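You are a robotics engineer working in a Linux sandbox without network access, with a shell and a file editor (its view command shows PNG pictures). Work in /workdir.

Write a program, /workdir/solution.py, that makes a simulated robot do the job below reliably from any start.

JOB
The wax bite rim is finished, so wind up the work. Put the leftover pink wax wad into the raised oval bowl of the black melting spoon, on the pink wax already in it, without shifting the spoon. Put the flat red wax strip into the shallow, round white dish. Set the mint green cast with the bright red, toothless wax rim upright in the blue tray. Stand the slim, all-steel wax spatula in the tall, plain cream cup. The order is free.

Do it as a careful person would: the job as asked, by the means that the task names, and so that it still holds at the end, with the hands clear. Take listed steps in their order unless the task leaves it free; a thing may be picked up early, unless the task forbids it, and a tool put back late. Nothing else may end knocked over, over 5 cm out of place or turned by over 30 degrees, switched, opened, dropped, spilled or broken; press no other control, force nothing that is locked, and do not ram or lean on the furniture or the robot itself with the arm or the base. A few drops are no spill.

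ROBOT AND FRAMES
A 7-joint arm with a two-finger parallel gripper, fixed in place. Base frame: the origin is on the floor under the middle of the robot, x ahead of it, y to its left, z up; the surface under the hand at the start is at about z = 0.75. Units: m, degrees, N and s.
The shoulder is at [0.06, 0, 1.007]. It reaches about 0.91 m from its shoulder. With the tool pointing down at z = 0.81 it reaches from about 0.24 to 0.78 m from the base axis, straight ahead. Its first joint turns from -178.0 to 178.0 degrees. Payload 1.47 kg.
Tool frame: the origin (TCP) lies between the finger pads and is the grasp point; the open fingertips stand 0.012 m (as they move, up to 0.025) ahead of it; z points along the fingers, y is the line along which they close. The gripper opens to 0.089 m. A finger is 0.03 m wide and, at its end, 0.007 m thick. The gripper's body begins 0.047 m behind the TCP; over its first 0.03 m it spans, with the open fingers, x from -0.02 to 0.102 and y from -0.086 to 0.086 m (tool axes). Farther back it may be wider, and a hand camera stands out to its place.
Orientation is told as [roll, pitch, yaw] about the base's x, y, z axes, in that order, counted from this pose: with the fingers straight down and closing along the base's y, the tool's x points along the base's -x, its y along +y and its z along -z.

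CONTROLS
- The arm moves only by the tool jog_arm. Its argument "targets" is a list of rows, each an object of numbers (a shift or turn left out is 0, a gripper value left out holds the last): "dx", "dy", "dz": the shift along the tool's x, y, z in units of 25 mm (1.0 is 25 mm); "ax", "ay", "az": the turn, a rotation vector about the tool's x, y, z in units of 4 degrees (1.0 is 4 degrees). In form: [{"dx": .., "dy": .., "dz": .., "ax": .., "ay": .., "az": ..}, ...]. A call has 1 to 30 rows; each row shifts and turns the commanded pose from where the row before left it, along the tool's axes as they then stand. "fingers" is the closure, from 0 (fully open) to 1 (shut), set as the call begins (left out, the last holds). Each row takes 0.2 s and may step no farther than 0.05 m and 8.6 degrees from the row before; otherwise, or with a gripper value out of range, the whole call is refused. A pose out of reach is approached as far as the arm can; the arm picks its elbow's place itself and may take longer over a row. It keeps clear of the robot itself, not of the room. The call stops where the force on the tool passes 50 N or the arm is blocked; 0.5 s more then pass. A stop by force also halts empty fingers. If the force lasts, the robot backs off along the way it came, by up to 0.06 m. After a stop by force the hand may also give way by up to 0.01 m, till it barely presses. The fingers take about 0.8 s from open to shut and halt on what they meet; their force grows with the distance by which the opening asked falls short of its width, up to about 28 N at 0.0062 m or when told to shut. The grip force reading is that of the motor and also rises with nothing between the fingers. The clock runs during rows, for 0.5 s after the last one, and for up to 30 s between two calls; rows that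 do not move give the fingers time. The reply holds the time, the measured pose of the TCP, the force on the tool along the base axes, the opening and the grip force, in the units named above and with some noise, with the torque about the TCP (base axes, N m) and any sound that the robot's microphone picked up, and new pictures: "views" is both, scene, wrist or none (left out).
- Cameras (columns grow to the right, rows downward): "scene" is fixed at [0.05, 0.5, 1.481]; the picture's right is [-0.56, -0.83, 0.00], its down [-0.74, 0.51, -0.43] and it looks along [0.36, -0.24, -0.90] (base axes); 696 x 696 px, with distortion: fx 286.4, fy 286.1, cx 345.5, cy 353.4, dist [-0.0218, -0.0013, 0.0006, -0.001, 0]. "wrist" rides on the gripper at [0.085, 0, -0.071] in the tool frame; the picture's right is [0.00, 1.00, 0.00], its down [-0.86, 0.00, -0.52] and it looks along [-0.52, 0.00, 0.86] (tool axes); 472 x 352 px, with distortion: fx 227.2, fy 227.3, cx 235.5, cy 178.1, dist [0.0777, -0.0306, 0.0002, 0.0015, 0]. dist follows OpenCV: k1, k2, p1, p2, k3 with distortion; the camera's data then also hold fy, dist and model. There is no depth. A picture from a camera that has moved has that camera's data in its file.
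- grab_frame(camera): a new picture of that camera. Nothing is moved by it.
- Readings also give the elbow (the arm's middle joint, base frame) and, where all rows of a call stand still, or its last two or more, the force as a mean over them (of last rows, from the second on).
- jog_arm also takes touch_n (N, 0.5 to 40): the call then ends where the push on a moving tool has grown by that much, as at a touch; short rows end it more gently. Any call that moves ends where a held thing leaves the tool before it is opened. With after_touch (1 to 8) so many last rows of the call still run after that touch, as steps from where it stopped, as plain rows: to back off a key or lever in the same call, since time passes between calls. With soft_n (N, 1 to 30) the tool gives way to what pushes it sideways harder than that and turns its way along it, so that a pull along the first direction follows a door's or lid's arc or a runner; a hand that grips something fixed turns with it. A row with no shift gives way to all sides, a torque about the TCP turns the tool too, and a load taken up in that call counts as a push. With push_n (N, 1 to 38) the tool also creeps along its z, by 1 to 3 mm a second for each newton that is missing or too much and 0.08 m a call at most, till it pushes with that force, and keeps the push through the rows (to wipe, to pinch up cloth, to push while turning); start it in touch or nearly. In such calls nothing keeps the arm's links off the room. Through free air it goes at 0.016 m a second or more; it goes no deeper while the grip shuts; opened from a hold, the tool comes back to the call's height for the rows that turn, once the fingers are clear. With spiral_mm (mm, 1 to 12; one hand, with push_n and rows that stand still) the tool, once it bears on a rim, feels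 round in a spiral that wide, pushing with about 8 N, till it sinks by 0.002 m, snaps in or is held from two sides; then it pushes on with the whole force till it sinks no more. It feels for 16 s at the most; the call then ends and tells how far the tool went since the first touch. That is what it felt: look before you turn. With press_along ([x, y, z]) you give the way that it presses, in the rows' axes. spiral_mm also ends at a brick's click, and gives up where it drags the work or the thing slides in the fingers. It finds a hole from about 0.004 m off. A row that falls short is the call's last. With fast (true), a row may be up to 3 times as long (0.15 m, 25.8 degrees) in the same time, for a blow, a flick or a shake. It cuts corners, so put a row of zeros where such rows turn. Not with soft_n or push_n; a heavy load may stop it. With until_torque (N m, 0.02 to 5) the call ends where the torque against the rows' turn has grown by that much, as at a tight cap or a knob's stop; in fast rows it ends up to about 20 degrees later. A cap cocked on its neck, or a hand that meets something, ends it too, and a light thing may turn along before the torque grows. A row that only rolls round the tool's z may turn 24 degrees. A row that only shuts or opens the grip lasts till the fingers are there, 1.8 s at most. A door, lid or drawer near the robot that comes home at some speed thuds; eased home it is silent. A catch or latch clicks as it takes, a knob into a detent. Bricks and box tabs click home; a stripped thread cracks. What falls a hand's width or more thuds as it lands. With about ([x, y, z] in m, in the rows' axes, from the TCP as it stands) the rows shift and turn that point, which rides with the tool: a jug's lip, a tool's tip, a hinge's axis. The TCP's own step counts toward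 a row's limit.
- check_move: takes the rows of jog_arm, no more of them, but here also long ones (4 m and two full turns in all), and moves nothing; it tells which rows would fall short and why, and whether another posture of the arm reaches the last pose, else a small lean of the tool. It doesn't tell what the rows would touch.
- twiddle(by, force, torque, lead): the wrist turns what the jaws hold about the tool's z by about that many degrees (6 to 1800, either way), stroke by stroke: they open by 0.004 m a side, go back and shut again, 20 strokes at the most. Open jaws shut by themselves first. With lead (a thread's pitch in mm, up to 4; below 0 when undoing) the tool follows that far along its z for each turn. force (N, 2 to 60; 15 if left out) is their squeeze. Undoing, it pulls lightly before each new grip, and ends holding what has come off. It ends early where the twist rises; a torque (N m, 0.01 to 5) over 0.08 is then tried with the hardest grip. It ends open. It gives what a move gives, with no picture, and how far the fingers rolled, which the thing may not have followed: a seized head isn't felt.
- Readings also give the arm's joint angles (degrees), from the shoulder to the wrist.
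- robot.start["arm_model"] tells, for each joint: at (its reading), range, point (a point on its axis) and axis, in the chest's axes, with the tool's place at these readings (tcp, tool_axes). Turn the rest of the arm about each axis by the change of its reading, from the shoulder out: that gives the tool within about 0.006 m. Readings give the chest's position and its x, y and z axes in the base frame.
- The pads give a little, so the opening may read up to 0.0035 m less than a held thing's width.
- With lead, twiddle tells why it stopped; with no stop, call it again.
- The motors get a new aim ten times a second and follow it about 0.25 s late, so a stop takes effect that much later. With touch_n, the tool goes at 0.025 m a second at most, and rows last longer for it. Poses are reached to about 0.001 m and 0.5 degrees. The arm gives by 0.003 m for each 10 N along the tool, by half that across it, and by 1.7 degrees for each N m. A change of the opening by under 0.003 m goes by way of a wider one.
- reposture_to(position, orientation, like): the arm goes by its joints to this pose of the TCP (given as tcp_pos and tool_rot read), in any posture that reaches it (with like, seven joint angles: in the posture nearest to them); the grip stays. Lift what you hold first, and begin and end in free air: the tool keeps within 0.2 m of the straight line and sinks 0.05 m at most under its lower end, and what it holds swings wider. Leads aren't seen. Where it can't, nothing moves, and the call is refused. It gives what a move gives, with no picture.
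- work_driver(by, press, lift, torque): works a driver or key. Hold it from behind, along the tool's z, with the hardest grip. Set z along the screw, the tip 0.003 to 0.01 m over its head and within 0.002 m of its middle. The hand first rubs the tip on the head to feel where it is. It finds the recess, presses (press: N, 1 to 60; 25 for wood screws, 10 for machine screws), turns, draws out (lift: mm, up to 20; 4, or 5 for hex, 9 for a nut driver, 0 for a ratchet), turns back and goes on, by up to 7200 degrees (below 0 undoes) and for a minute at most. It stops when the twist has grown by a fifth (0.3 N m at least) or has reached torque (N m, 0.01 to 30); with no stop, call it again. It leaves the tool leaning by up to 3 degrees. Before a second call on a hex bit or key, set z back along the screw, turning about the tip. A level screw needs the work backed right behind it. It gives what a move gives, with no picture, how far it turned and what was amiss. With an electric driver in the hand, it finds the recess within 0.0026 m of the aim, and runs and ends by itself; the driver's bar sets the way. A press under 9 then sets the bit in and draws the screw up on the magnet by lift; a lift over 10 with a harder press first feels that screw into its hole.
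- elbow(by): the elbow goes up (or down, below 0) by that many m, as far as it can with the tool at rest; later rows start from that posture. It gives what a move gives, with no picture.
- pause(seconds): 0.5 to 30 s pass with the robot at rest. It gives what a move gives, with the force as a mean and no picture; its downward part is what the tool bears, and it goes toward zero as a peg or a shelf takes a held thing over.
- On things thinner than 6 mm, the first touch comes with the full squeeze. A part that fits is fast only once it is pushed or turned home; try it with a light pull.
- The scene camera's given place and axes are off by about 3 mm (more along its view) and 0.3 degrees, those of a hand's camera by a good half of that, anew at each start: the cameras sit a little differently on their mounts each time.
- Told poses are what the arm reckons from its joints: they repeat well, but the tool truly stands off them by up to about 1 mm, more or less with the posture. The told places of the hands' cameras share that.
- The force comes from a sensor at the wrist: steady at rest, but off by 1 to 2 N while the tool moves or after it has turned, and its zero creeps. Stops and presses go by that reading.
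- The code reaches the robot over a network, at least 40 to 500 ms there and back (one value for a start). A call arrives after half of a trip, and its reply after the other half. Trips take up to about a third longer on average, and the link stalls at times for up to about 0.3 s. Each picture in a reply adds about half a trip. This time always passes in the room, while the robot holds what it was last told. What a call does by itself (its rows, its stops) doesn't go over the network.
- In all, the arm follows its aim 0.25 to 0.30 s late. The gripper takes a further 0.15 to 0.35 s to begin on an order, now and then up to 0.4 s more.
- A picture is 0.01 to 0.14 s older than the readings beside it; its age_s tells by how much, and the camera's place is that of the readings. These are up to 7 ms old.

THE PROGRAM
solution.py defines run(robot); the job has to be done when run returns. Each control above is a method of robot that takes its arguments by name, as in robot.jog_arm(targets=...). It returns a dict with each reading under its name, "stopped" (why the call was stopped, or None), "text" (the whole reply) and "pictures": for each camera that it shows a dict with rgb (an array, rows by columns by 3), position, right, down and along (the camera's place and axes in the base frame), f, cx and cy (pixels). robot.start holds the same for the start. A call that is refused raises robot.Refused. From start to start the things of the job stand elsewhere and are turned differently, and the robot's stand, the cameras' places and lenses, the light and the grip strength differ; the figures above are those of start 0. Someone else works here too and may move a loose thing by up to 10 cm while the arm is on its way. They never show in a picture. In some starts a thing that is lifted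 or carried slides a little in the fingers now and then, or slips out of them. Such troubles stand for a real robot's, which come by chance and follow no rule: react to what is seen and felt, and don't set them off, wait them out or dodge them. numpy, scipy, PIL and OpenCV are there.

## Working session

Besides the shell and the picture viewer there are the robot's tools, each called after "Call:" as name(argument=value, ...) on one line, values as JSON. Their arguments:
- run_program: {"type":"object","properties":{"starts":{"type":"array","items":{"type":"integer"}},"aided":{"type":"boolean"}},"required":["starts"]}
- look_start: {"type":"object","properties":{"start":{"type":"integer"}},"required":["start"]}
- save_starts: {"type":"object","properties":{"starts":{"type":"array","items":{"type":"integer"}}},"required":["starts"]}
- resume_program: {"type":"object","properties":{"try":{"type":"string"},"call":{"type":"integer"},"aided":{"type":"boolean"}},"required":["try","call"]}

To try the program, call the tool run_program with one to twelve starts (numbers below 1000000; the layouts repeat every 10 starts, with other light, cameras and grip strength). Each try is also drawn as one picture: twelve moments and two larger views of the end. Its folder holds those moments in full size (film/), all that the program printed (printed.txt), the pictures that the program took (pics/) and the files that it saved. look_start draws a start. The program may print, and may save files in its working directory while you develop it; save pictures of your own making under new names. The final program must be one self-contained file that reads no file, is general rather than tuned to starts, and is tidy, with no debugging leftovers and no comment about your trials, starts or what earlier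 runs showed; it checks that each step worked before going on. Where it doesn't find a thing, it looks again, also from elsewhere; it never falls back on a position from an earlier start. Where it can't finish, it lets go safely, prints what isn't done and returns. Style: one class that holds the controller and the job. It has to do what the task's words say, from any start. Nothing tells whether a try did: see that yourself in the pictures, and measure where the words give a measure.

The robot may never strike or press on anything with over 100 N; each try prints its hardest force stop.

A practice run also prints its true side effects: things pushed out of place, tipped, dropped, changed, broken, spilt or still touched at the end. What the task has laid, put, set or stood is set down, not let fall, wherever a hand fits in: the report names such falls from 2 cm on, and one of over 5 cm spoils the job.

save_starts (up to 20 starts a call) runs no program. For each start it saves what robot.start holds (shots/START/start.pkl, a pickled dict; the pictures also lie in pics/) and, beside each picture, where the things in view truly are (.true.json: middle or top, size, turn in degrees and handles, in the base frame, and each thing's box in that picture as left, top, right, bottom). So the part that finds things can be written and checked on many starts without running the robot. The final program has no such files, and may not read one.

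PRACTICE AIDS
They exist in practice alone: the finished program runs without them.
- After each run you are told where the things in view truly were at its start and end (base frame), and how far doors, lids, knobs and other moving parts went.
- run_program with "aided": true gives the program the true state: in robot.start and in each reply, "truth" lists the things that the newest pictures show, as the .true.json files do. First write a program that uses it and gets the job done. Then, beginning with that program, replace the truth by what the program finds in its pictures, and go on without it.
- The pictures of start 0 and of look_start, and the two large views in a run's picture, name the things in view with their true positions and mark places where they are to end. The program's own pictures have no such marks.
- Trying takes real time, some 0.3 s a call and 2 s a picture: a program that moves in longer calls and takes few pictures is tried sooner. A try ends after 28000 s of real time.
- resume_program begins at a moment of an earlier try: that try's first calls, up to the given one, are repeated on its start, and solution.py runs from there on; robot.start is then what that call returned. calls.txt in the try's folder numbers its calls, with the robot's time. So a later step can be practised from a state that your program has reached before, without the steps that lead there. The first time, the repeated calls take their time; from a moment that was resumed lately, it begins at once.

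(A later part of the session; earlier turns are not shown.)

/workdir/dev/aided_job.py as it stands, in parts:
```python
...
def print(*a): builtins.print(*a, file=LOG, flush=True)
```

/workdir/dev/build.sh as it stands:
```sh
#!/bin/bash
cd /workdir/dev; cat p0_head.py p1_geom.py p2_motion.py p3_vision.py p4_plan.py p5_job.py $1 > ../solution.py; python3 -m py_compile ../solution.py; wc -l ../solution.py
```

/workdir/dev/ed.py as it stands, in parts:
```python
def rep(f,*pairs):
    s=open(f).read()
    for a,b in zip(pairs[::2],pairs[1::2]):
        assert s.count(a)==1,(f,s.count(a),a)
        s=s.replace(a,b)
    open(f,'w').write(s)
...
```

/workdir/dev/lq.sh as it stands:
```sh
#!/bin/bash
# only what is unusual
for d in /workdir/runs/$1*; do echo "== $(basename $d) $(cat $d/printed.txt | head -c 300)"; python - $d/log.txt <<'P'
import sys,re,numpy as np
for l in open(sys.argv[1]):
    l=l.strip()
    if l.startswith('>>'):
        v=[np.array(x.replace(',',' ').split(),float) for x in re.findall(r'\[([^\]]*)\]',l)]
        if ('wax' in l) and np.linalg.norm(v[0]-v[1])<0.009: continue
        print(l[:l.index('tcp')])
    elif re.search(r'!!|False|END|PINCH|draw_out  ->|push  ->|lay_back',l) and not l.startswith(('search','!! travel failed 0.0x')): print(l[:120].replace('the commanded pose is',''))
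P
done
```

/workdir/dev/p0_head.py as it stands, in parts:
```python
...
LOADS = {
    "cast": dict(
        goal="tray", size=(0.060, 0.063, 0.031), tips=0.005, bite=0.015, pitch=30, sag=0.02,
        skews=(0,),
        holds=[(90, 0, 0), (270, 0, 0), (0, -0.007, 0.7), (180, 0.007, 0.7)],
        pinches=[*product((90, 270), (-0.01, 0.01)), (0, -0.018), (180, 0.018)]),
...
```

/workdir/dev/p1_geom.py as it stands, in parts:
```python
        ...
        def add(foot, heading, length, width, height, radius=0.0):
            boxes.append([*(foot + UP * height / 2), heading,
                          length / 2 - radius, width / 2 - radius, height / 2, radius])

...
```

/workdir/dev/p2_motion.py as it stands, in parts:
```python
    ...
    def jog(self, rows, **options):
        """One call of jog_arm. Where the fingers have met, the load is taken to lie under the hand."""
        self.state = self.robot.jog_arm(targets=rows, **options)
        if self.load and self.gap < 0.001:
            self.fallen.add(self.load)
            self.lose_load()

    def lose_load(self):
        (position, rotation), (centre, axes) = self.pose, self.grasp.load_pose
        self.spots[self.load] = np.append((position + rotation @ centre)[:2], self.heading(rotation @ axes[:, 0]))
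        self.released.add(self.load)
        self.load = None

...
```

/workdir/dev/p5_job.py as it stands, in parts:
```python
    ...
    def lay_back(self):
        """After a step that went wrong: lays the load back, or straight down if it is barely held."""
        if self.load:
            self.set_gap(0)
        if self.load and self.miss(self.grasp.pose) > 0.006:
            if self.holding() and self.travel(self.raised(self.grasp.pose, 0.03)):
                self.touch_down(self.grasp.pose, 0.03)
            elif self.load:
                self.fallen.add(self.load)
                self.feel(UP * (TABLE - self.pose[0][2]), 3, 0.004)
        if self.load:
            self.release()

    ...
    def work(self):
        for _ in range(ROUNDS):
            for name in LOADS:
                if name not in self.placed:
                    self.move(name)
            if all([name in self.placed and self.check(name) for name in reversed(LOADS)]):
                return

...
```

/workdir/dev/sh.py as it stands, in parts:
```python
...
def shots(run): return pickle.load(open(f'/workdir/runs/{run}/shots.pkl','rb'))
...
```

Call:
run_program(starts=[80,81,82,83,84,85,86,87,88,89], aided=true)

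```text
start 80: the program ran to its end; ended at 336 s after 164 calls; force stops 0; side effects: none; picture: runs/024_start80/film.png
truly, at the start (base frame, m): pink wax wad middle [0.216, 0.509, 0.76], turned -164.0 degrees; melting spoon bowl top [0.387, 0.282, 0.815], turned -45.0 degrees; red wax strip middle [0.53, 0.187, 0.752], turned -142.0 degrees; white plastic dish middle [0.222, 0.628, 0.758], turned -131.0 degrees; mint cast with wax rim middle [0.391, 0.453, 0.766], turned 59.0 degrees; finished tray top [0.018, 0.598, 0.754], turned 141.0 degrees; steel wax spatula middle [0.517, 0.339, 0.754], turned -21.0 degrees; instrument cup middle [0.361, 0.089, 0.798], turned -114.0 degrees; yellow note middle [0.37, 0.679, 1.027], turned -45.0 degrees; beige note middle [0.452, 0.598, 1.012], turned -45.0 degrees; wax melting spoon middle [0.351, 0.313, 0.787], turned -45.0 degrees; cream note middle [0.504, 0.536, 1.012], turned -45.0 degrees; blue job tray middle [0.018, 0.598, 0.765], turned 141.0 degrees
truly, at the end (base frame, m): pink wax wad middle [0.388, 0.283, 0.828], turned -135.0 degrees; melting spoon bowl top [0.387, 0.282, 0.815], turned -45.0 degrees; red wax strip middle [0.221, 0.628, 0.756], turned -74.0 degrees; white plastic dish middle [0.222, 0.628, 0.758], turned -131.0 degrees; mint cast with wax rim middle [0.018, 0.599, 0.769], turned 52.0 degrees; finished tray top [0.018, 0.598, 0.754], turned 141.0 degrees; steel wax spatula middle [0.362, 0.074, 0.826], turned -90.0 degrees; instrument cup middle [0.361, 0.089, 0.798], turned -114.0 degrees; blue job tray middle [0.018, 0.598, 0.765], turned 141.0 degrees; wax melting spoon middle [0.351, 0.313, 0.787], turned -45.0 degrees
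truly, parts that move: tooth case lid turns from 0 (shut) to 150 (open) degrees: -0 at the start, -0 to -0 on the way, -0 at the end; tooth case lid turns from 0 (shut) to 150 (open) degrees: -0 at the start, -0 to -0 on the way, -0 at the end; tooth case lid turns from 0 (shut) to 150 (open) degrees: -0 at the start, -0 to -0 on the way, -0 at the end; tooth case lid turns from 0 (shut) to 150 (open) degrees: -0 at the start, -0 to -0 on the way, -0 at the end; tooth case lid turns from 0 (shut) to 150 (open) degrees: -0 at the start, -0 to -0 on the way, -0 at the end; tooth case lid turns from 0 (shut) to 150 (open) degrees: -0 at the start, -0 to -0 on the way, -0 at the end; tooth case lid turns from 0 (shut) to 150 (open) degrees: -0 at the start, -0 to -0 on the way, -0 at the end; tooth case lid turns from 0 (shut) to 150 (open) degrees: -0 at the start, -0 to -0 on the way, -0 at the end

start 81: the program ran to its end; ended at 441 s after 244 calls; force stops 0; side effects: none; picture: runs/024_start81/film.png
truly, at the start (base frame, m): pink wax wad middle [0.209, 0.356, 0.76], turned 165.0 degrees; melting spoon bowl top [0.422, 0.388, 0.815], turned -45.0 degrees; red wax strip middle [0.331, 0.276, 0.752], turned 138.0 degrees; white plastic dish middle [0.178, 0.768, 0.758], turned -5.0 degrees; mint cast with wax rim middle [0.42, 0.618, 0.766], turned 147.0 degrees; finished tray top [0.028, 0.646, 0.754], turned -104.0 degrees; steel wax spatula middle [0.611, 0.482, 0.754], turned -137.0 degrees; instrument cup middle [0.502, 0.296, 0.798], turned 78.0 degrees; white note middle [0.691, 0.498, 1.012], turned -45.0 degrees; wax melting spoon middle [0.387, 0.419, 0.787], turned -45.0 degrees; torch head middle [0.725, 0.336, 0.828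], turned -45.0 degrees; cream note middle [0.539, 0.642, 1.012], turned -45.0 degrees; alcohol torch bottle middle [0.725, 0.337, 0.807], turned -45.0 degrees
truly, at the end (base frame, m): pink wax wad middle [0.424, 0.388, 0.828], turned -130.0 degrees; melting spoon bowl top [0.422, 0.388, 0.815], turned -45.0 degrees; red wax strip middle [0.177, 0.76, 0.756], turned 81.0 degrees; white plastic dish middle [0.178, 0.768, 0.758], turned -6.0 degrees; mint cast with wax rim middle [0.029, 0.645, 0.769], turned 166.0 degrees; finished tray top [0.028, 0.647, 0.754], turned -104.0 degrees; steel wax spatula middle [0.498, 0.31, 0.826], turned 104.0 degrees; instrument cup middle [0.502, 0.296, 0.798], turned 78.0 degrees; blue job tray middle [0.028, 0.647, 0.765], turned -104.0 degrees; wax melting spoon middle [0.387, 0.419, 0.787], turned -45.0 degrees
truly, parts that move: tooth case lid turns from 0 (shut) to 150 (open) degrees: -0 at the start, -0 to -0 on the way, -0 at the end; tooth case lid turns from 0 (shut) to 150 (open) degrees: -0 at the start, -0 to -0 on the way, -0 at the end; tooth case lid turns from 0 (shut) to 150 (open) degrees: -0 at the start, -0 to -0 on the way, -0 at the end; tooth case lid turns from 0 (shut) to 150 (open) degrees: -0 at the start, -0 to -0 on the way, -0 at the end; tooth case lid turns from 0 (shut) to 150 (open) degrees: -0 at the start, -0 to -0 on the way, -0 at the end; lighter button slides from 0 (shut) to 4 (open) mm: -0 at the start, -0 to -0 on the way, -0 at the end; tooth case lid turns from 0 (shut) to 150 (open) degrees: -0 at the start, -0 to -0 on the way, -0 at the end; tooth case lid turns from 0 (shut) to 150 (open) degrees: -0 at the start, -0 to -0 on the way, -0 at the end

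start 82: the program ran to its end; ended at 304 s after 166 calls; force stops 0; side effects: none; picture: runs/024_start82/film.png
truly, at the start (base frame, m): pink wax wad middle [0.326, 0.186, 0.76], turned 92.0 degrees; melting spoon bowl top [0.387, 0.353, 0.815], turned -45.0 degrees; red wax strip middle [0.226, 0.301, 0.752], turned 141.0 degrees; white plastic dish middle [0.145, 0.761, 0.758], turned 15.0 degrees; mint cast with wax rim middle [0.399, 0.601, 0.766], turned 0.0 degrees; finished tray top [0.117, 0.479, 0.754], turned 84.0 degrees; steel wax spatula middle [0.455, 0.456, 0.754], turned 133.0 degrees; instrument cup middle [0.426, 0.216, 0.798], turned -72.0 degrees; wax melting spoon middle [0.351, 0.384, 0.787], turned -45.0 degrees; blue job tray middle [0.117, 0.479, 0.765], turned 84.0 degrees; cream note middle [0.504, 0.606, 1.012], turned -45.0 degrees; beige note middle [0.452, 0.669, 1.012], turned -45.0 degrees
truly, at the end (base frame, m): pink wax wad middle [0.387, 0.352, 0.828], turned 48.0 degrees; melting spoon bowl top [0.387, 0.353, 0.815], turned -45.0 degrees; red wax strip middle [0.143, 0.753, 0.756], turned 84.0 degrees; white plastic dish middle [0.145, 0.761, 0.758], turned 15.0 degrees; mint cast with wax rim middle [0.12, 0.478, 0.769], turned -7.0 degrees; finished tray top [0.117, 0.48, 0.754], turned 84.0 degrees; steel wax spatula middle [0.419, 0.228, 0.826], turned 116.0 degrees; instrument cup middle [0.426, 0.216, 0.798], turned -72.0 degrees; blue job tray middle [0.117, 0.48, 0.765], turned 84.0 degrees; wax melting spoon middle [0.351, 0.384, 0.787], turned -45.0 degrees; beige note middle [0.452, 0.669, 1.012], turned -45.0 degrees; yellow note middle [0.37, 0.75, 1.027], turned -45.0 degrees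; cream note middle [0.504, 0.606, 1.012], turned -45.0 degrees
truly, parts that move: tooth case lid turns from 0 (shut) to 150 (open) degrees: -0 at the start, -0 to -0 on the way, -0 at the end; tooth case lid turns from 0 (shut) to 150 (open) degrees: -0 at the start, -0 to -0 on the way, -0 at the end; tooth case lid turns from 0 (shut) to 150 (open) degrees: -0 at the start, -0 to -0 on the way, -0 at the end; tooth case lid turns from 0 (shut) to 150 (open) degrees: -0 at the start, -0 to -0 on the way, -0 at the end; tooth case lid turns from 0 (shut) to 150 (open) degrees: -0 at the start, -0 to -0 on the way, -0 at the end; tooth case lid turns from 0 (shut) to 150 (open) degrees: -0 at the start, -0 to -0 on the way, -0 at the end; tooth case lid turns from 0 (shut) to 150 (open) degrees: -0 at the start, -0 to -0 on the way, -0 at the end; tooth case lid turns from 0 (shut) to 150 (open) degrees: -0 at the start, -0 to -0 on the way, -0 at the end

start 83: the program ran to its end; ended at 268 s after 160 calls; force stops 0; side effects: none; picture: runs/024_start83/film.png
truly, at the start (base frame, m): pink wax wad middle [0.149, 0.301, 0.76], turned 55.0 degrees; melting spoon bowl top [0.387, 0.282, 0.815], turned -45.0 degrees; red wax strip middle [0.409, 0.145, 0.752], turned -120.0 degrees; white plastic dish middle [0.209, 0.672, 0.758], turned -11.0 degrees; mint cast with wax rim middle [0.407, 0.521, 0.766], turned 171.0 degrees; finished tray top [0.116, 0.45, 0.754], turned -170.0 degrees; steel wax spatula middle [0.474, 0.363, 0.754], turned 111.0 degrees; instrument cup middle [0.528, 0.189, 0.798], turned -121.0 degrees; yellow note middle [0.371, 0.679, 1.027], turned -45.0 degrees; beige note middle [0.452, 0.598, 1.012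], turned -45.0 degrees; cream note middle [0.504, 0.535, 1.012], turned -45.0 degrees; yellow study cast middle [0.507, 0.677, 1.074], turned -55.0 degrees; blue job tray middle [0.116, 0.45, 0.765], turned -170.0 degrees; blue study cast middle [0.571, 0.613, 1.071], turned -43.0 degrees; wax melting spoon middle [0.351, 0.313, 0.787], turned -45.0 degrees; cream study cast middle [0.635, 0.549, 1.074], turned -31.0 degrees
truly, at the end (base frame, m): pink wax wad middle [0.386, 0.282, 0.828], turned 48.0 degrees; melting spoon bowl top [0.387, 0.282, 0.815], turned -45.0 degrees; red wax strip middle [0.209, 0.671, 0.756], turned -73.0 degrees; white plastic dish middle [0.209, 0.672, 0.758], turned -11.0 degrees; mint cast with wax rim middle [0.116, 0.451, 0.769], turned 99.0 degrees; finished tray top [0.116, 0.45, 0.754], turned -170.0 degrees; steel wax spatula middle [0.527, 0.203, 0.826], turned 94.0 degrees; instrument cup middle [0.528, 0.189, 0.798], turned -121.0 degrees; blue job tray middle [0.116, 0.45, 0.765], turned -170.0 degrees; wax melting spoon middle [0.351, 0.313, 0.787], turned -45.0 degrees; yellow note middle [0.371, 0.679, 1.027], turned -45.0 degrees; beige note middle [0.452, 0.598, 1.012], turned -45.0 degrees; cream note middle [0.504, 0.535, 1.012], turned -45.0 degrees
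truly, parts that move: tooth case lid turns from 0 (shut) to 150 (open) degrees: -0 at the start, -0 to -0 on the way, -0 at the end; tooth case lid turns from 0 (shut) to 150 (open) degrees: -0 at the start, -0 to -0 on the way, -0 at the end; tooth case lid turns from 0 (shut) to 150 (open) degrees: -0 at the start, -0 to -0 on the way, -0 at the end; tooth case lid turns from 0 (shut) to 150 (open) degrees: -0 at the start, -0 to -0 on the way, -0 at the end; tooth case lid turns from 0 (shut) to 150 (open) degrees: -0 at the start, -0 to -0 on the way, -0 at the end; tooth case lid turns from 0 (shut) to 150 (open) degrees: -0 at the start, -0 to -0 on the way, -0 at the end; tooth case lid turns from 0 (shut) to 150 (open) degrees: -0 at the start, -0 to -0 on the way, -0 at the end; tooth case lid turns from 0 (shut) to 150 (open) degrees: -0 at the start, -0 to -0 on the way, -0 at the end

start 84: the program ran to its end; ended at 310 s after 165 calls; force stops 0; side effects: none; picture: runs/024_start84/film.png
truly, at the start (base frame, m): pink wax wad middle [0.346, 0.427, 0.76], turned -71.0 degrees; melting spoon bowl top [0.458, 0.282, 0.815], turned -45.0 degrees; red wax strip middle [0.44, 0.188, 0.752], turned -112.0 degrees; white plastic dish middle [0.275, 0.714, 0.758], turned 142.0 degrees; mint cast with wax rim middle [0.411, 0.547, 0.766], turned 73.0 degrees; finished tray top [0.124, 0.639, 0.754], turned 29.0 degrees; steel wax spatula middle [0.605, 0.301, 0.754], turned -57.0 degrees; instrument cup middle [0.498, 0.136, 0.798], turned 4.0 degrees; yellow note middle [0.441, 0.679, 1.027], turned -45.0 degrees; beige note middle [0.523, 0.598, 1.012], turned -45.0 degrees
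truly, at the end (base frame, m): pink wax wad middle [0.457, 0.283, 0.828], turned -131.0 degrees; melting spoon bowl top [0.458, 0.282, 0.815], turned -45.0 degrees; red wax strip middle [0.276, 0.707, 0.756], turned -76.0 degrees; white plastic dish middle [0.275, 0.714, 0.758], turned 142.0 degrees; mint cast with wax rim middle [0.125, 0.638, 0.769], turned -153.0 degrees; finished tray top [0.124, 0.639, 0.754], turned 29.0 degrees; steel wax spatula middle [0.447, 0.083, 0.826], turned -76.0 degrees; instrument cup middle [0.444, 0.098, 0.798], turned -1.0 degrees; blue job tray middle [0.124, 0.639, 0.765], turned 29.0 degrees; wax melting spoon middle [0.422, 0.313, 0.787], turned -45.0 degrees
truly, parts that move: tooth case lid turns from 0 (shut) to 150 (open) degrees: -0 at the start, -0 to -0 on the way, -0 at the end; tooth case lid turns from 0 (shut) to 150 (open) degrees: -0 at the start, -0 to -0 on the way, -0 at the end; tooth case lid turns from 0 (shut) to 150 (open) degrees: -0 at the start, -0 to -0 on the way, -0 at the end; tooth case lid turns from 0 (shut) to 150 (open) degrees: -0 at the start, -0 to -0 on the way, -0 at the end; tooth case lid turns from 0 (shut) to 150 (open) degrees: -0 at the start, -0 to -0 on the way, -0 at the end; tooth case lid turns from 0 (shut) to 150 (open) degrees: -0 at the start, -0 to -0 on the way, -0 at the end; tooth case lid turns from 0 (shut) to 150 (open) degrees: -0 at the start, -0 to -0 on the way, -0 at the end

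start 85: the program ran to its end; ended at 359 s after 187 calls; force stops 0; side effects: none; picture: runs/024_start85/film.png
truly, at the start (base frame, m): pink wax wad middle [0.298, 0.51, 0.76], turned -51.0 degrees; melting spoon bowl top [0.422, 0.317, 0.815], turned -45.0 degrees; red wax strip middle [0.428, 0.393, 0.752], turned -64.0 degrees; white plastic dish middle [0.23, 0.717, 0.758], turned -97.0 degrees; mint cast with wax rim middle [0.419, 0.526, 0.766], turned 79.0 degrees; finished tray top [0.109, 0.518, 0.754], turned 34.0 degrees; steel wax spatula middle [0.526, 0.41, 0.754], turned 153.0 degrees; instrument cup middle [0.479, 0.234, 0.798], turned -135.0 degrees; blue job tray middle [0.109, 0.518, 0.765], turned 34.0 degrees
truly, at the end (base frame, m): pink wax wad middle [0.421, 0.319, 0.828], turned -133.0 degrees; melting spoon bowl top [0.422, 0.317, 0.815], turned -45.0 degrees; red wax strip middle [0.231, 0.715, 0.756], turned -73.0 degrees; white plastic dish middle [0.23, 0.717, 0.758], turned -97.0 degrees; mint cast with wax rim middle [0.108, 0.519, 0.769], turned 124.0 degrees; finished tray top [0.109, 0.518, 0.754], turned 34.0 degrees; steel wax spatula middle [0.478, 0.249, 0.826], turned -80.0 degrees; instrument cup middle [0.479, 0.234, 0.798], turned -135.0 degrees; blue job tray middle [0.109, 0.518, 0.765], turned 34.0 degrees; wax melting spoon middle [0.387, 0.349, 0.787], turned -45.0 degrees
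truly, parts that move: tooth case lid turns from 0 (shut) to 150 (open) degrees: -0 at the start, -0 to -0 on the way, -0 at the end; tooth case lid turns from 0 (shut) to 150 (open) degrees: -0 at the start, -0 to -0 on the way, -0 at the end; tooth case lid turns from 0 (shut) to 150 (open) degrees: -0 at the start, -0 to -0 on the way, -0 at the end; tooth case lid turns from 0 (shut) to 150 (open) degrees: -0 at the start, -0 to -0 on the way, -0 at the end; tooth case lid turns from 0 (shut) to 150 (open) degrees: -0 at the start, -0 to -0 on the way, -0 at the end; tooth case lid turns from 0 (shut) to 150 (open) degrees: -0 at the start, -0 to -0 on the way, -0 at the end; tooth case lid turns from 0 (shut) to 150 (open) degrees: -0 at the start, -0 to -0 on the way, -0 at the end; tooth case lid turns from 0 (shut) to 150 (open) degrees: -0 at the start, -0 to -0 on the way, -0 at the end

start 86: the program ran to its end; ended at 457 s after 212 calls; force stops 0; side effects: none; picture: runs/024_start86/film.png
truly, at the start (base frame, m): pink wax wad middle [0.264, 0.4, 0.76], turned 60.0 degrees; melting spoon bowl top [0.422, 0.317, 0.815], turned -45.0 degrees; red wax strip middle [0.305, 0.441, 0.752], turned -112.0 degrees; white plastic dish middle [0.22, 0.716, 0.758], turned -116.0 degrees; mint cast with wax rim middle [0.449, 0.505, 0.766], turned 28.0 degrees; finished tray top [0.116, 0.496, 0.754], turned -21.0 degrees; steel wax spatula middle [0.542, 0.363, 0.754], turned 125.0 degrees; instrument cup middle [0.424, 0.15, 0.798], turned 91.0 degrees
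truly, at the end (base frame, m): pink wax wad middle [0.42, 0.318, 0.828], turned 47.0 degrees; melting spoon bowl top [0.422, 0.317, 0.815], turned -45.0 degrees; red wax strip middle [0.22, 0.716, 0.756], turned -72.0 degrees; white plastic dish middle [0.22, 0.716, 0.758], turned -116.0 degrees; mint cast with wax rim middle [0.118, 0.497, 0.769], turned 69.0 degrees; finished tray top [0.116, 0.496, 0.754], turned -21.0 degrees; steel wax spatula middle [0.418, 0.164, 0.826], turned 115.0 degrees; instrument cup middle [0.424, 0.15, 0.798], turned 91.0 degrees; blue job tray middle [0.116, 0.496, 0.765], turned -21.0 degrees; wax melting spoon middle [0.387, 0.349, 0.787], turned -45.0 degrees; yellow note middle [0.406, 0.715, 1.027], turned -45.0 degrees; beige note middle [0.488, 0.633, 1.012], turned -45.0 degrees; cream note middle [0.539, 0.571, 1.012], turned -45.0 degrees
truly, parts that move: tooth case lid turns from 0 (shut) to 150 (open) degrees: -0 at the start, -0 to -0 on the way, -0 at the end; tooth case lid turns from 0 (shut) to 150 (open) degrees: -0 at the start, -0 to -0 on the way, -0 at the end; tooth case lid turns from 0 (shut) to 150 (open) degrees: -0 at the start, -0 to -0 on the way, -0 at the end; tooth case lid turns from 0 (shut) to 150 (open) degrees: -0 at the start, -0 to -0 on the way, -0 at the end; tooth case lid turns from 0 (shut) to 150 (open) degrees: -0 at the start, -0 to -0 on the way, -0 at the end; tooth case lid turns from 0 (shut) to 150 (open) degrees: -0 at the start, -0 to -0 on the way, -0 at the end

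start 87: the program ran to its end; ended at 333 s after 194 calls; force stops 0; side effects: none; picture: runs/024_start87/film.png
truly, at the start (base frame, m): pink wax wad middle [0.363, 0.269, 0.76], turned -74.0 degrees; melting spoon bowl top [0.523, -0.024, 0.815], turned -90.0 degrees; red wax strip middle [0.381, 0.067, 0.752], turned 93.0 degrees; white plastic dish middle [0.66, 0.386, 0.758], turned -123.0 degrees; mint cast with wax rim middle [0.672, 0.202, 0.766], turned -5.0 degrees; finished tray top [0.424, 0.458, 0.754], turned -100.0 degrees; steel wax spatula middle [0.63, -0.07, 0.754], turned -97.0 degrees; instrument cup middle [0.448, -0.158, 0.798], turned -102.0 degrees; blue job tray middle [0.424, 0.458, 0.765], turned -100.0 degrees; yellow note middle [0.792, 0.268, 1.027], turned -90.0 degrees; wax melting spoon middle [0.52, 0.023, 0.787], turned -90.0 degrees; beige note middle [0.793, 0.153, 1.012], turned -90.0 degrees
truly, at the end (base frame, m): pink wax wad middle [0.524, -0.023, 0.828], turned -179.0 degrees; melting spoon bowl top [0.523, -0.024, 0.815], turned -90.0 degrees; red wax strip middle [0.656, 0.382, 0.756], turned 33.0 degrees; white plastic dish middle [0.66, 0.386, 0.758], turned -123.0 degrees; mint cast with wax rim middle [0.422, 0.457, 0.769], turned 79.0 degrees; finished tray top [0.424, 0.458, 0.754], turned -100.0 degrees; steel wax spatula middle [0.445, -0.172, 0.826], turned -101.0 degrees; instrument cup middle [0.448, -0.158, 0.798], turned -102.0 degrees; blue job tray middle [0.424, 0.458, 0.765], turned -100.0 degrees
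truly, parts that move: tooth case lid turns from 0 (shut) to 150 (open) degrees: -0 at the start, -0 to -0 on the way, -0 at the end; tooth case lid turns from 0 (shut) to 150 (open) degrees: -0 at the start, -0 to -0 on the way, -0 at the end; tooth case lid turns from 0 (shut) to 150 (open) degrees: -0 at the start, -0 to -0 on the way, -0 at the end; tooth case lid turns from 0 (shut) to 150 (open) degrees: -0 at the start, -0 to -0 on the way, -0 at the end; tooth case lid turns from 0 (shut) to 150 (open) degrees: -0 at the start, -0 to -0 on the way, -0 at the end; tooth case lid turns from 0 (shut) to 150 (open) degrees: -0 at the start, -0 to -0 on the way, -0 at the end; tooth case lid turns from 0 (shut) to 150 (open) degrees: -0 at the start, -0 to -0 on the way, -0 at the end; tooth case lid turns from 0 (shut) to 150 (open) degrees: -0 at the start, -0 to -0 on the way, -0 at the end

start 88: the program ran to its end; ended at 346 s after 184 calls; force stops 0; side effects: none; picture: runs/024_start88/film.png
truly, at the start (base frame, m): pink wax wad middle [0.359, 0.228, 0.76], turned 115.0 degrees; melting spoon bowl top [0.523, -0.074, 0.815], turned -90.0 degrees; red wax strip middle [0.366, -0.083, 0.752], turned 155.0 degrees; white plastic dish middle [0.632, 0.297, 0.758], turned 4.0 degrees; mint cast with wax rim middle [0.653, 0.104, 0.766], turned 53.0 degrees; finished tray top [0.455, 0.451, 0.754], turned -169.0 degrees; steel wax spatula middle [0.649, -0.126, 0.754], turned 94.0 degrees; instrument cup middle [0.534, -0.223, 0.798], turned 151.0 degrees; torch head middle [0.7, -0.326, 0.828], turned -90.0 degrees; white note middle [0.791, -0.187, 1.012], turned -90.0 degrees; wax melting spoon middle [0.52, -0.027, 0.787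], turned -90.0 degrees; alcohol torch bottle middle [0.7, -0.325, 0.807], turned -90.0 degrees
truly, at the end (base frame, m): pink wax wad middle [0.523, -0.073, 0.828], turned 2.0 degrees; melting spoon bowl top [0.523, -0.074, 0.815], turned -90.0 degrees; red wax strip middle [0.631, 0.295, 0.756], turned -152.0 degrees; white plastic dish middle [0.632, 0.297, 0.758], turned 4.0 degrees; mint cast with wax rim middle [0.456, 0.453, 0.769], turned 101.0 degrees; finished tray top [0.455, 0.451, 0.754], turned -169.0 degrees; instrument cup middle [0.534, -0.223, 0.798], turned 151.0 degrees; blue job tray middle [0.455, 0.451, 0.765], turned -169.0 degrees; wax melting spoon middle [0.52, -0.027, 0.787], turned -90.0 degrees; yellow note middle [0.792, 0.218, 1.027], turned -90.0 degrees
truly, parts that move: tooth case lid turns from 0 (shut) to 150 (open) degrees: -0 at the start, -0 to -0 on the way, -0 at the end; tooth case lid turns from 0 (shut) to 150 (open) degrees: -0 at the start, -0 to -0 on the way, -0 at the end; tooth case lid turns from 0 (shut) to 150 (open) degrees: -0 at the start, -0 to -0 on the way, -0 at the end; tooth case lid turns from 0 (shut) to 150 (open) degrees: -0 at the start, -0 to -0 on the way, -0 at the end; tooth case lid turns from 0 (shut) to 150 (open) degrees: -0 at the start, -0 to -0 on the way, -0 at the end; tooth case lid turns from 0 (shut) to 150 (open) degrees: -0 at the start, -0 to -0 on the way, -0 at the end; tooth case lid turns from 0 (shut) to 150 (open) degrees: -0 at the start, -0 to -0 on the way, -0 at the end

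start 89: the program ran to its end; ended at 264 s after 160 calls; force stops 0; side effects: none; picture: runs/024_start89/film.png
truly, at the start (base frame, m): pink wax wad middle [0.544, 0.256, 0.76], turned 119.0 degrees; melting spoon bowl top [0.493, 0.317, 0.815], turned -45.0 degrees; red wax strip middle [0.364, 0.46, 0.752], turned 161.0 degrees; white plastic dish middle [0.276, 0.703, 0.758], turned 131.0 degrees; mint cast with wax rim middle [0.519, 0.479, 0.766], turned -131.0 degrees; finished tray top [0.129, 0.6, 0.754], turned -93.0 degrees; steel wax spatula middle [0.638, 0.39, 0.754], turned 139.0 degrees; instrument cup middle [0.407, 0.218, 0.798], turned 126.0 degrees; blue job tray middle [0.129, 0.6, 0.765], turned -93.0 degrees; yellow note middle [0.477, 0.715, 1.027], turned -45.0 degrees; wax melting spoon middle [0.457, 0.349, 0.787], turned -45.0 degrees
truly, at the end (base frame, m): pink wax wad middle [0.491, 0.319, 0.828], turned -126.0 degrees; melting spoon bowl top [0.493, 0.317, 0.815], turned -45.0 degrees; red wax strip middle [0.275, 0.702, 0.756], turned -168.0 degrees; white plastic dish middle [0.276, 0.703, 0.758], turned 131.0 degrees; mint cast with wax rim middle [0.129, 0.6, 0.769], turned 179.0 degrees; finished tray top [0.129, 0.6, 0.754], turned -93.0 degrees; steel wax spatula middle [0.398, 0.231, 0.826], turned 123.0 degrees; instrument cup middle [0.407, 0.218, 0.798], turned 127.0 degrees; blue job tray middle [0.129, 0.6, 0.765], turned -93.0 degrees; wax melting spoon middle [0.457, 0.349, 0.787], turned -45.0 degrees
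truly, parts that move: tooth case lid turns from 0 (shut) to 150 (open) degrees: -0 at the start, -0 to -0 on the way, -0 at the end; tooth case lid turns from 0 (shut) to 150 (open) degrees: -0 at the start, -0 to -0 on the way, -0 at the end; tooth case lid turns from 0 (shut) to 150 (open) degrees: -0 at the start, -0 to -0 on the way, -0 at the end; tooth case lid turns from 0 (shut) to 150 (open) degrees: -0 at the start, -0 to -0 on the way, -0 at the end; tooth case lid turns from 0 (shut) to 150 (open) degrees: -0 at the start, -0 to -0 on the way, -0 at the end
```

```bash
cd /workdir/dev; ./lq.sh 024 | head -90
```

```text
== 024_start80 
END [-0.3  1.9 -0.1] ['cast', 'spatula', 'strip', 'wad'] 336.2 cpu 23.880872778
== 024_start81 
>> moved 120.6 red wax strip [0.331 0.276 0.752] [0.392 0.32  0.752] 
still_there strip -> False z 0.7745 gap 0.0384
pick strip -> False z 0.8307 gap 0.0384
>> moved 165.0 red wax strip [0.392 0.32  0.752] [0.398 0.328 0.753] 
>> moved 184.4 red wax strip [0.176 0.759 0.765] [0.177 0.76  0.756] 
!! 222.4 stopped in row 12: the held thing left the tool;  [0.3882, 0.2815, 0.8791] 0.0
!! travel failed 0.10656116909086205 [74.8, -0.6, -34.4, 133.1, 0.1, 46.8, -81.3]
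put  -> False z 0.8778 gap 0.0
bowl_is_heaped  -> False z 0.9689 gap 0.0888
bowl_is_heaped  -> False z 0.9678 gap 0.0888
bowl_is_heaped  -> False z 0.9684 gap 0.0888
check wad -> False z 0.9684 gap 0.0888
!! 273.3 stopped in row 8: the held thing left the tool;   [0.4091, 0.3124, 0.8819] 0.0
!! travel failed 0.06697502207367863 [63.4, 6.2, -22.0, 125.0, 3.3, 49.0, -87.7]
put  -> False z 0.8802 gap 0.0
bowl_is_heaped  -> False z 0.9682 gap 0.0888
bowl_is_heaped  -> False z 0.9683 gap 0.0888
bowl_is_heaped  -> False z 0.9684 gap 0.0888
check wad -> False z 0.9684 gap 0.0888
END [0.6 0.8 0.2] ['cast', 'spatula', 'strip', 'wad'] 441.2 cpu 31.740718323
== 024_start82 
END [-2.5  1.6 -0.9] ['cast', 'spatula', 'strip', 'wad'] 303.6 cpu 22.380820914
== 024_start83 
END [-0.4  1.1 -0.2] ['cast', 'spatula', 'strip', 'wad'] 268.4 cpu 22.046643815
== 024_start84 
>> moved 110.4 instrument cup [0.498 0.136 0.798] [0.444 0.097 0.798] 
END [0.  0.5 0. ] ['cast', 'spatula', 'strip', 'wad'] 310.1 cpu 21.625935258
== 024_start85 
way 0 of 186 cost 6.8 spin -21 lean 0 gap 0.072 w 0.046 PINCH x -0.012
can_carry  -> False z 0.7741 gap 0.0465
draw_out  -> True z 0.8255 gap 0.0605
END [ 0.5 -0.1  0.2] ['cast', 'spatula', 'strip', 'wad'] 358.8 cpu 26.041889572
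== 024_start86 
!! 86.0 stopped in row 12: the held thing left the tool;  [0.2586, 0.5751, 0.8142] 0.0
!! travel failed 0.1559620758327288 [54.4, 37.7, 20.4, 92.4, -15.6, 52.1, -10.5]
put  -> False z 0.8142 gap 0.0
!! cast_pose 0.83 [0.369 0.532 0.769] tilt 6 truth [([0.369, 0.534, 0.766], 0)] #15
has_tumbled  -> False z 0.9029 gap 0.0887
>> moved 195.6 red wax strip [0.305 0.441 0.752] [0.308 0.495 0.752] 
still_there strip -> False z 0.7789 gap 0.0384
pick strip -> False z 0.83 gap 0.0384
END [1.3 0.2 0.5] ['cast', 'spatula', 'strip', 'wad'] 456.4 cpu 30.999837115
== 024_start87 
!! 175.3 stopped in row 11: the held thing left the tool;  [0.4487, 0.1539, 0.8503] 0.0
!! travel failed 0.1650703900763111 [36.0, 0.5, -14.5, 137.5, 0.7, 42.0, 57.1]
put  -> False z 0.8493 gap 0.0
bowl_is_heaped  -> False z 0.9682 gap 0.0889
bowl_is_heaped  -> False z 0.9686 gap 0.0889
bowl_is_heaped  -> False z 0.9681 gap 0.0889
check wad -> False z 0.9681 gap 0.0889
END [-2.2 -0.2 -0.8] ['cast', 'spatula', 'strip', 'wad'] 333.4 cpu 26.40146799
== 024_start88 
>> moved 118.3 red wax strip [ 0.366 -0.083  0.752] [ 0.45  -0.128  0.752] 
still_there strip -> False z 0.7748 gap 0.0376
pick strip -> False z 0.8302 gap 0.0376
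END [-1.4  1.5 -0.5] ['cast', 'spatula', 'strip', 'wad'] 346.4 cpu 23.973508449
== 024_start89 
END [-1.  -1.3 -0.3] ['cast', 'spatula', 'strip', 'wad'] 264.3 cpu 21.470464459
```

View /workdir/runs/024_start88/film.png

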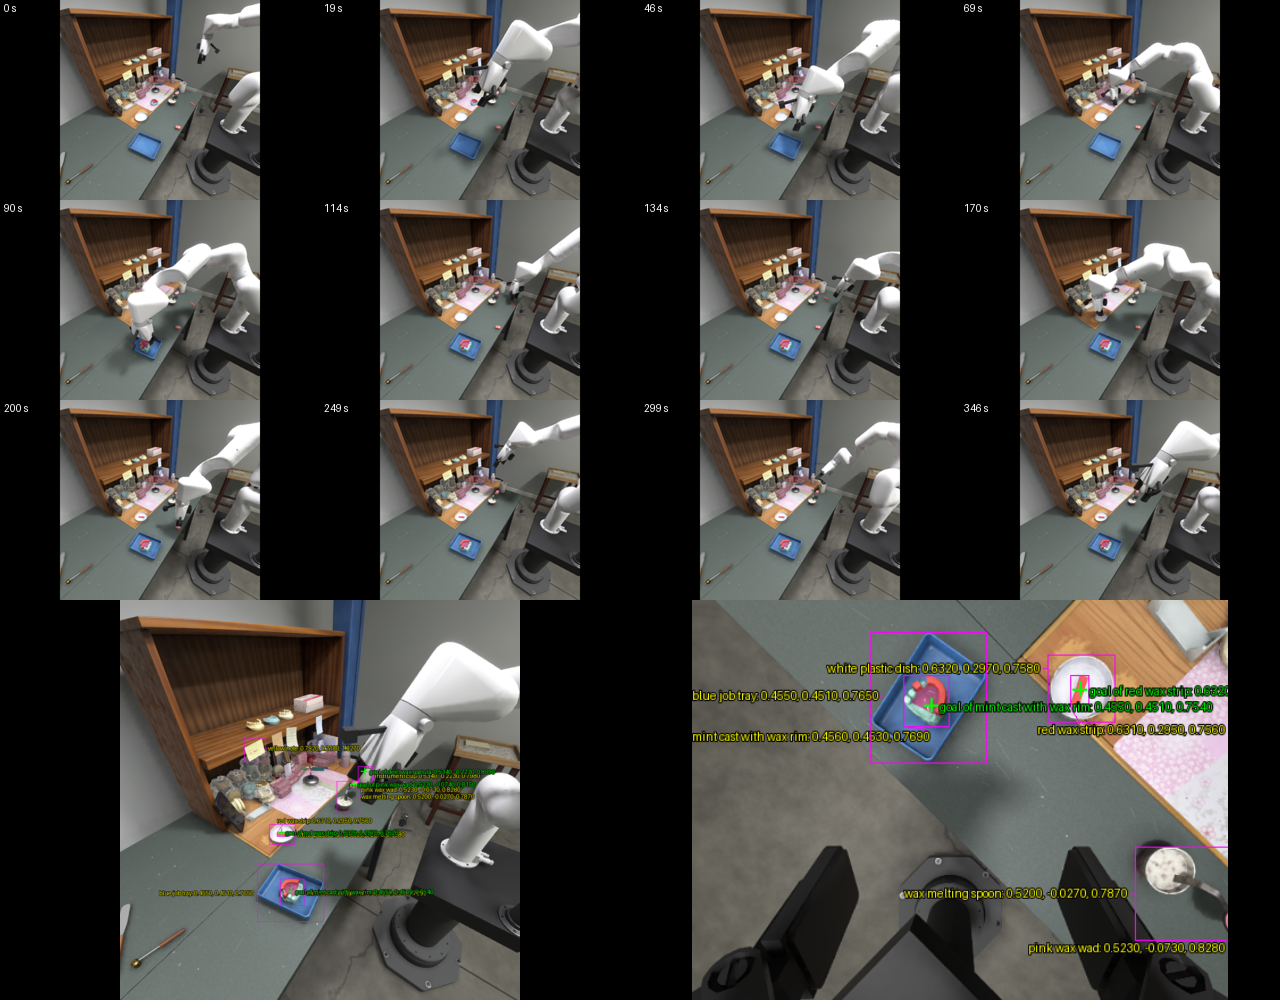

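```bash
cd /workdir/dev; python - <<'E'
from sh import *
S=shots('024_start88')
for s in S[-5:]:
    print(s[0],[(t['centre'],t['tilt']) for t in s[1]['truth'] if 'spatula' in t['name']])
from ed import *
rep('p5_job.py','for name in reversed(LOADS)])','for name in LOADS])',
'''            elif self.load:
                self.fallen.add(self.load)
''','''            elif self.load:
                self.note_slip()
''')
rep('p2_motion.py','''            self.fallen.add(self.load)
            self.lose_load()
''','''            self.note_slip()
            self.lose_load()

    def note_slip(self):
        print(f"Lost the hold on the {self.load}; it will be taken up anew.")
        self.fallen.add(self.load)
''')
E
./build.sh tail.py
```

```text
check spatula [([0.545, -0.213, 0.826], 64)]
check spatula [([0.545, -0.213, 0.826], 64)]
check wad [([0.545, -0.213, 0.826], 64)]
check strip [([0.545, -0.213, 0.826], 64)]
check cast [([0.545, -0.213, 0.826], 64)]
1572 ../solution.py
```

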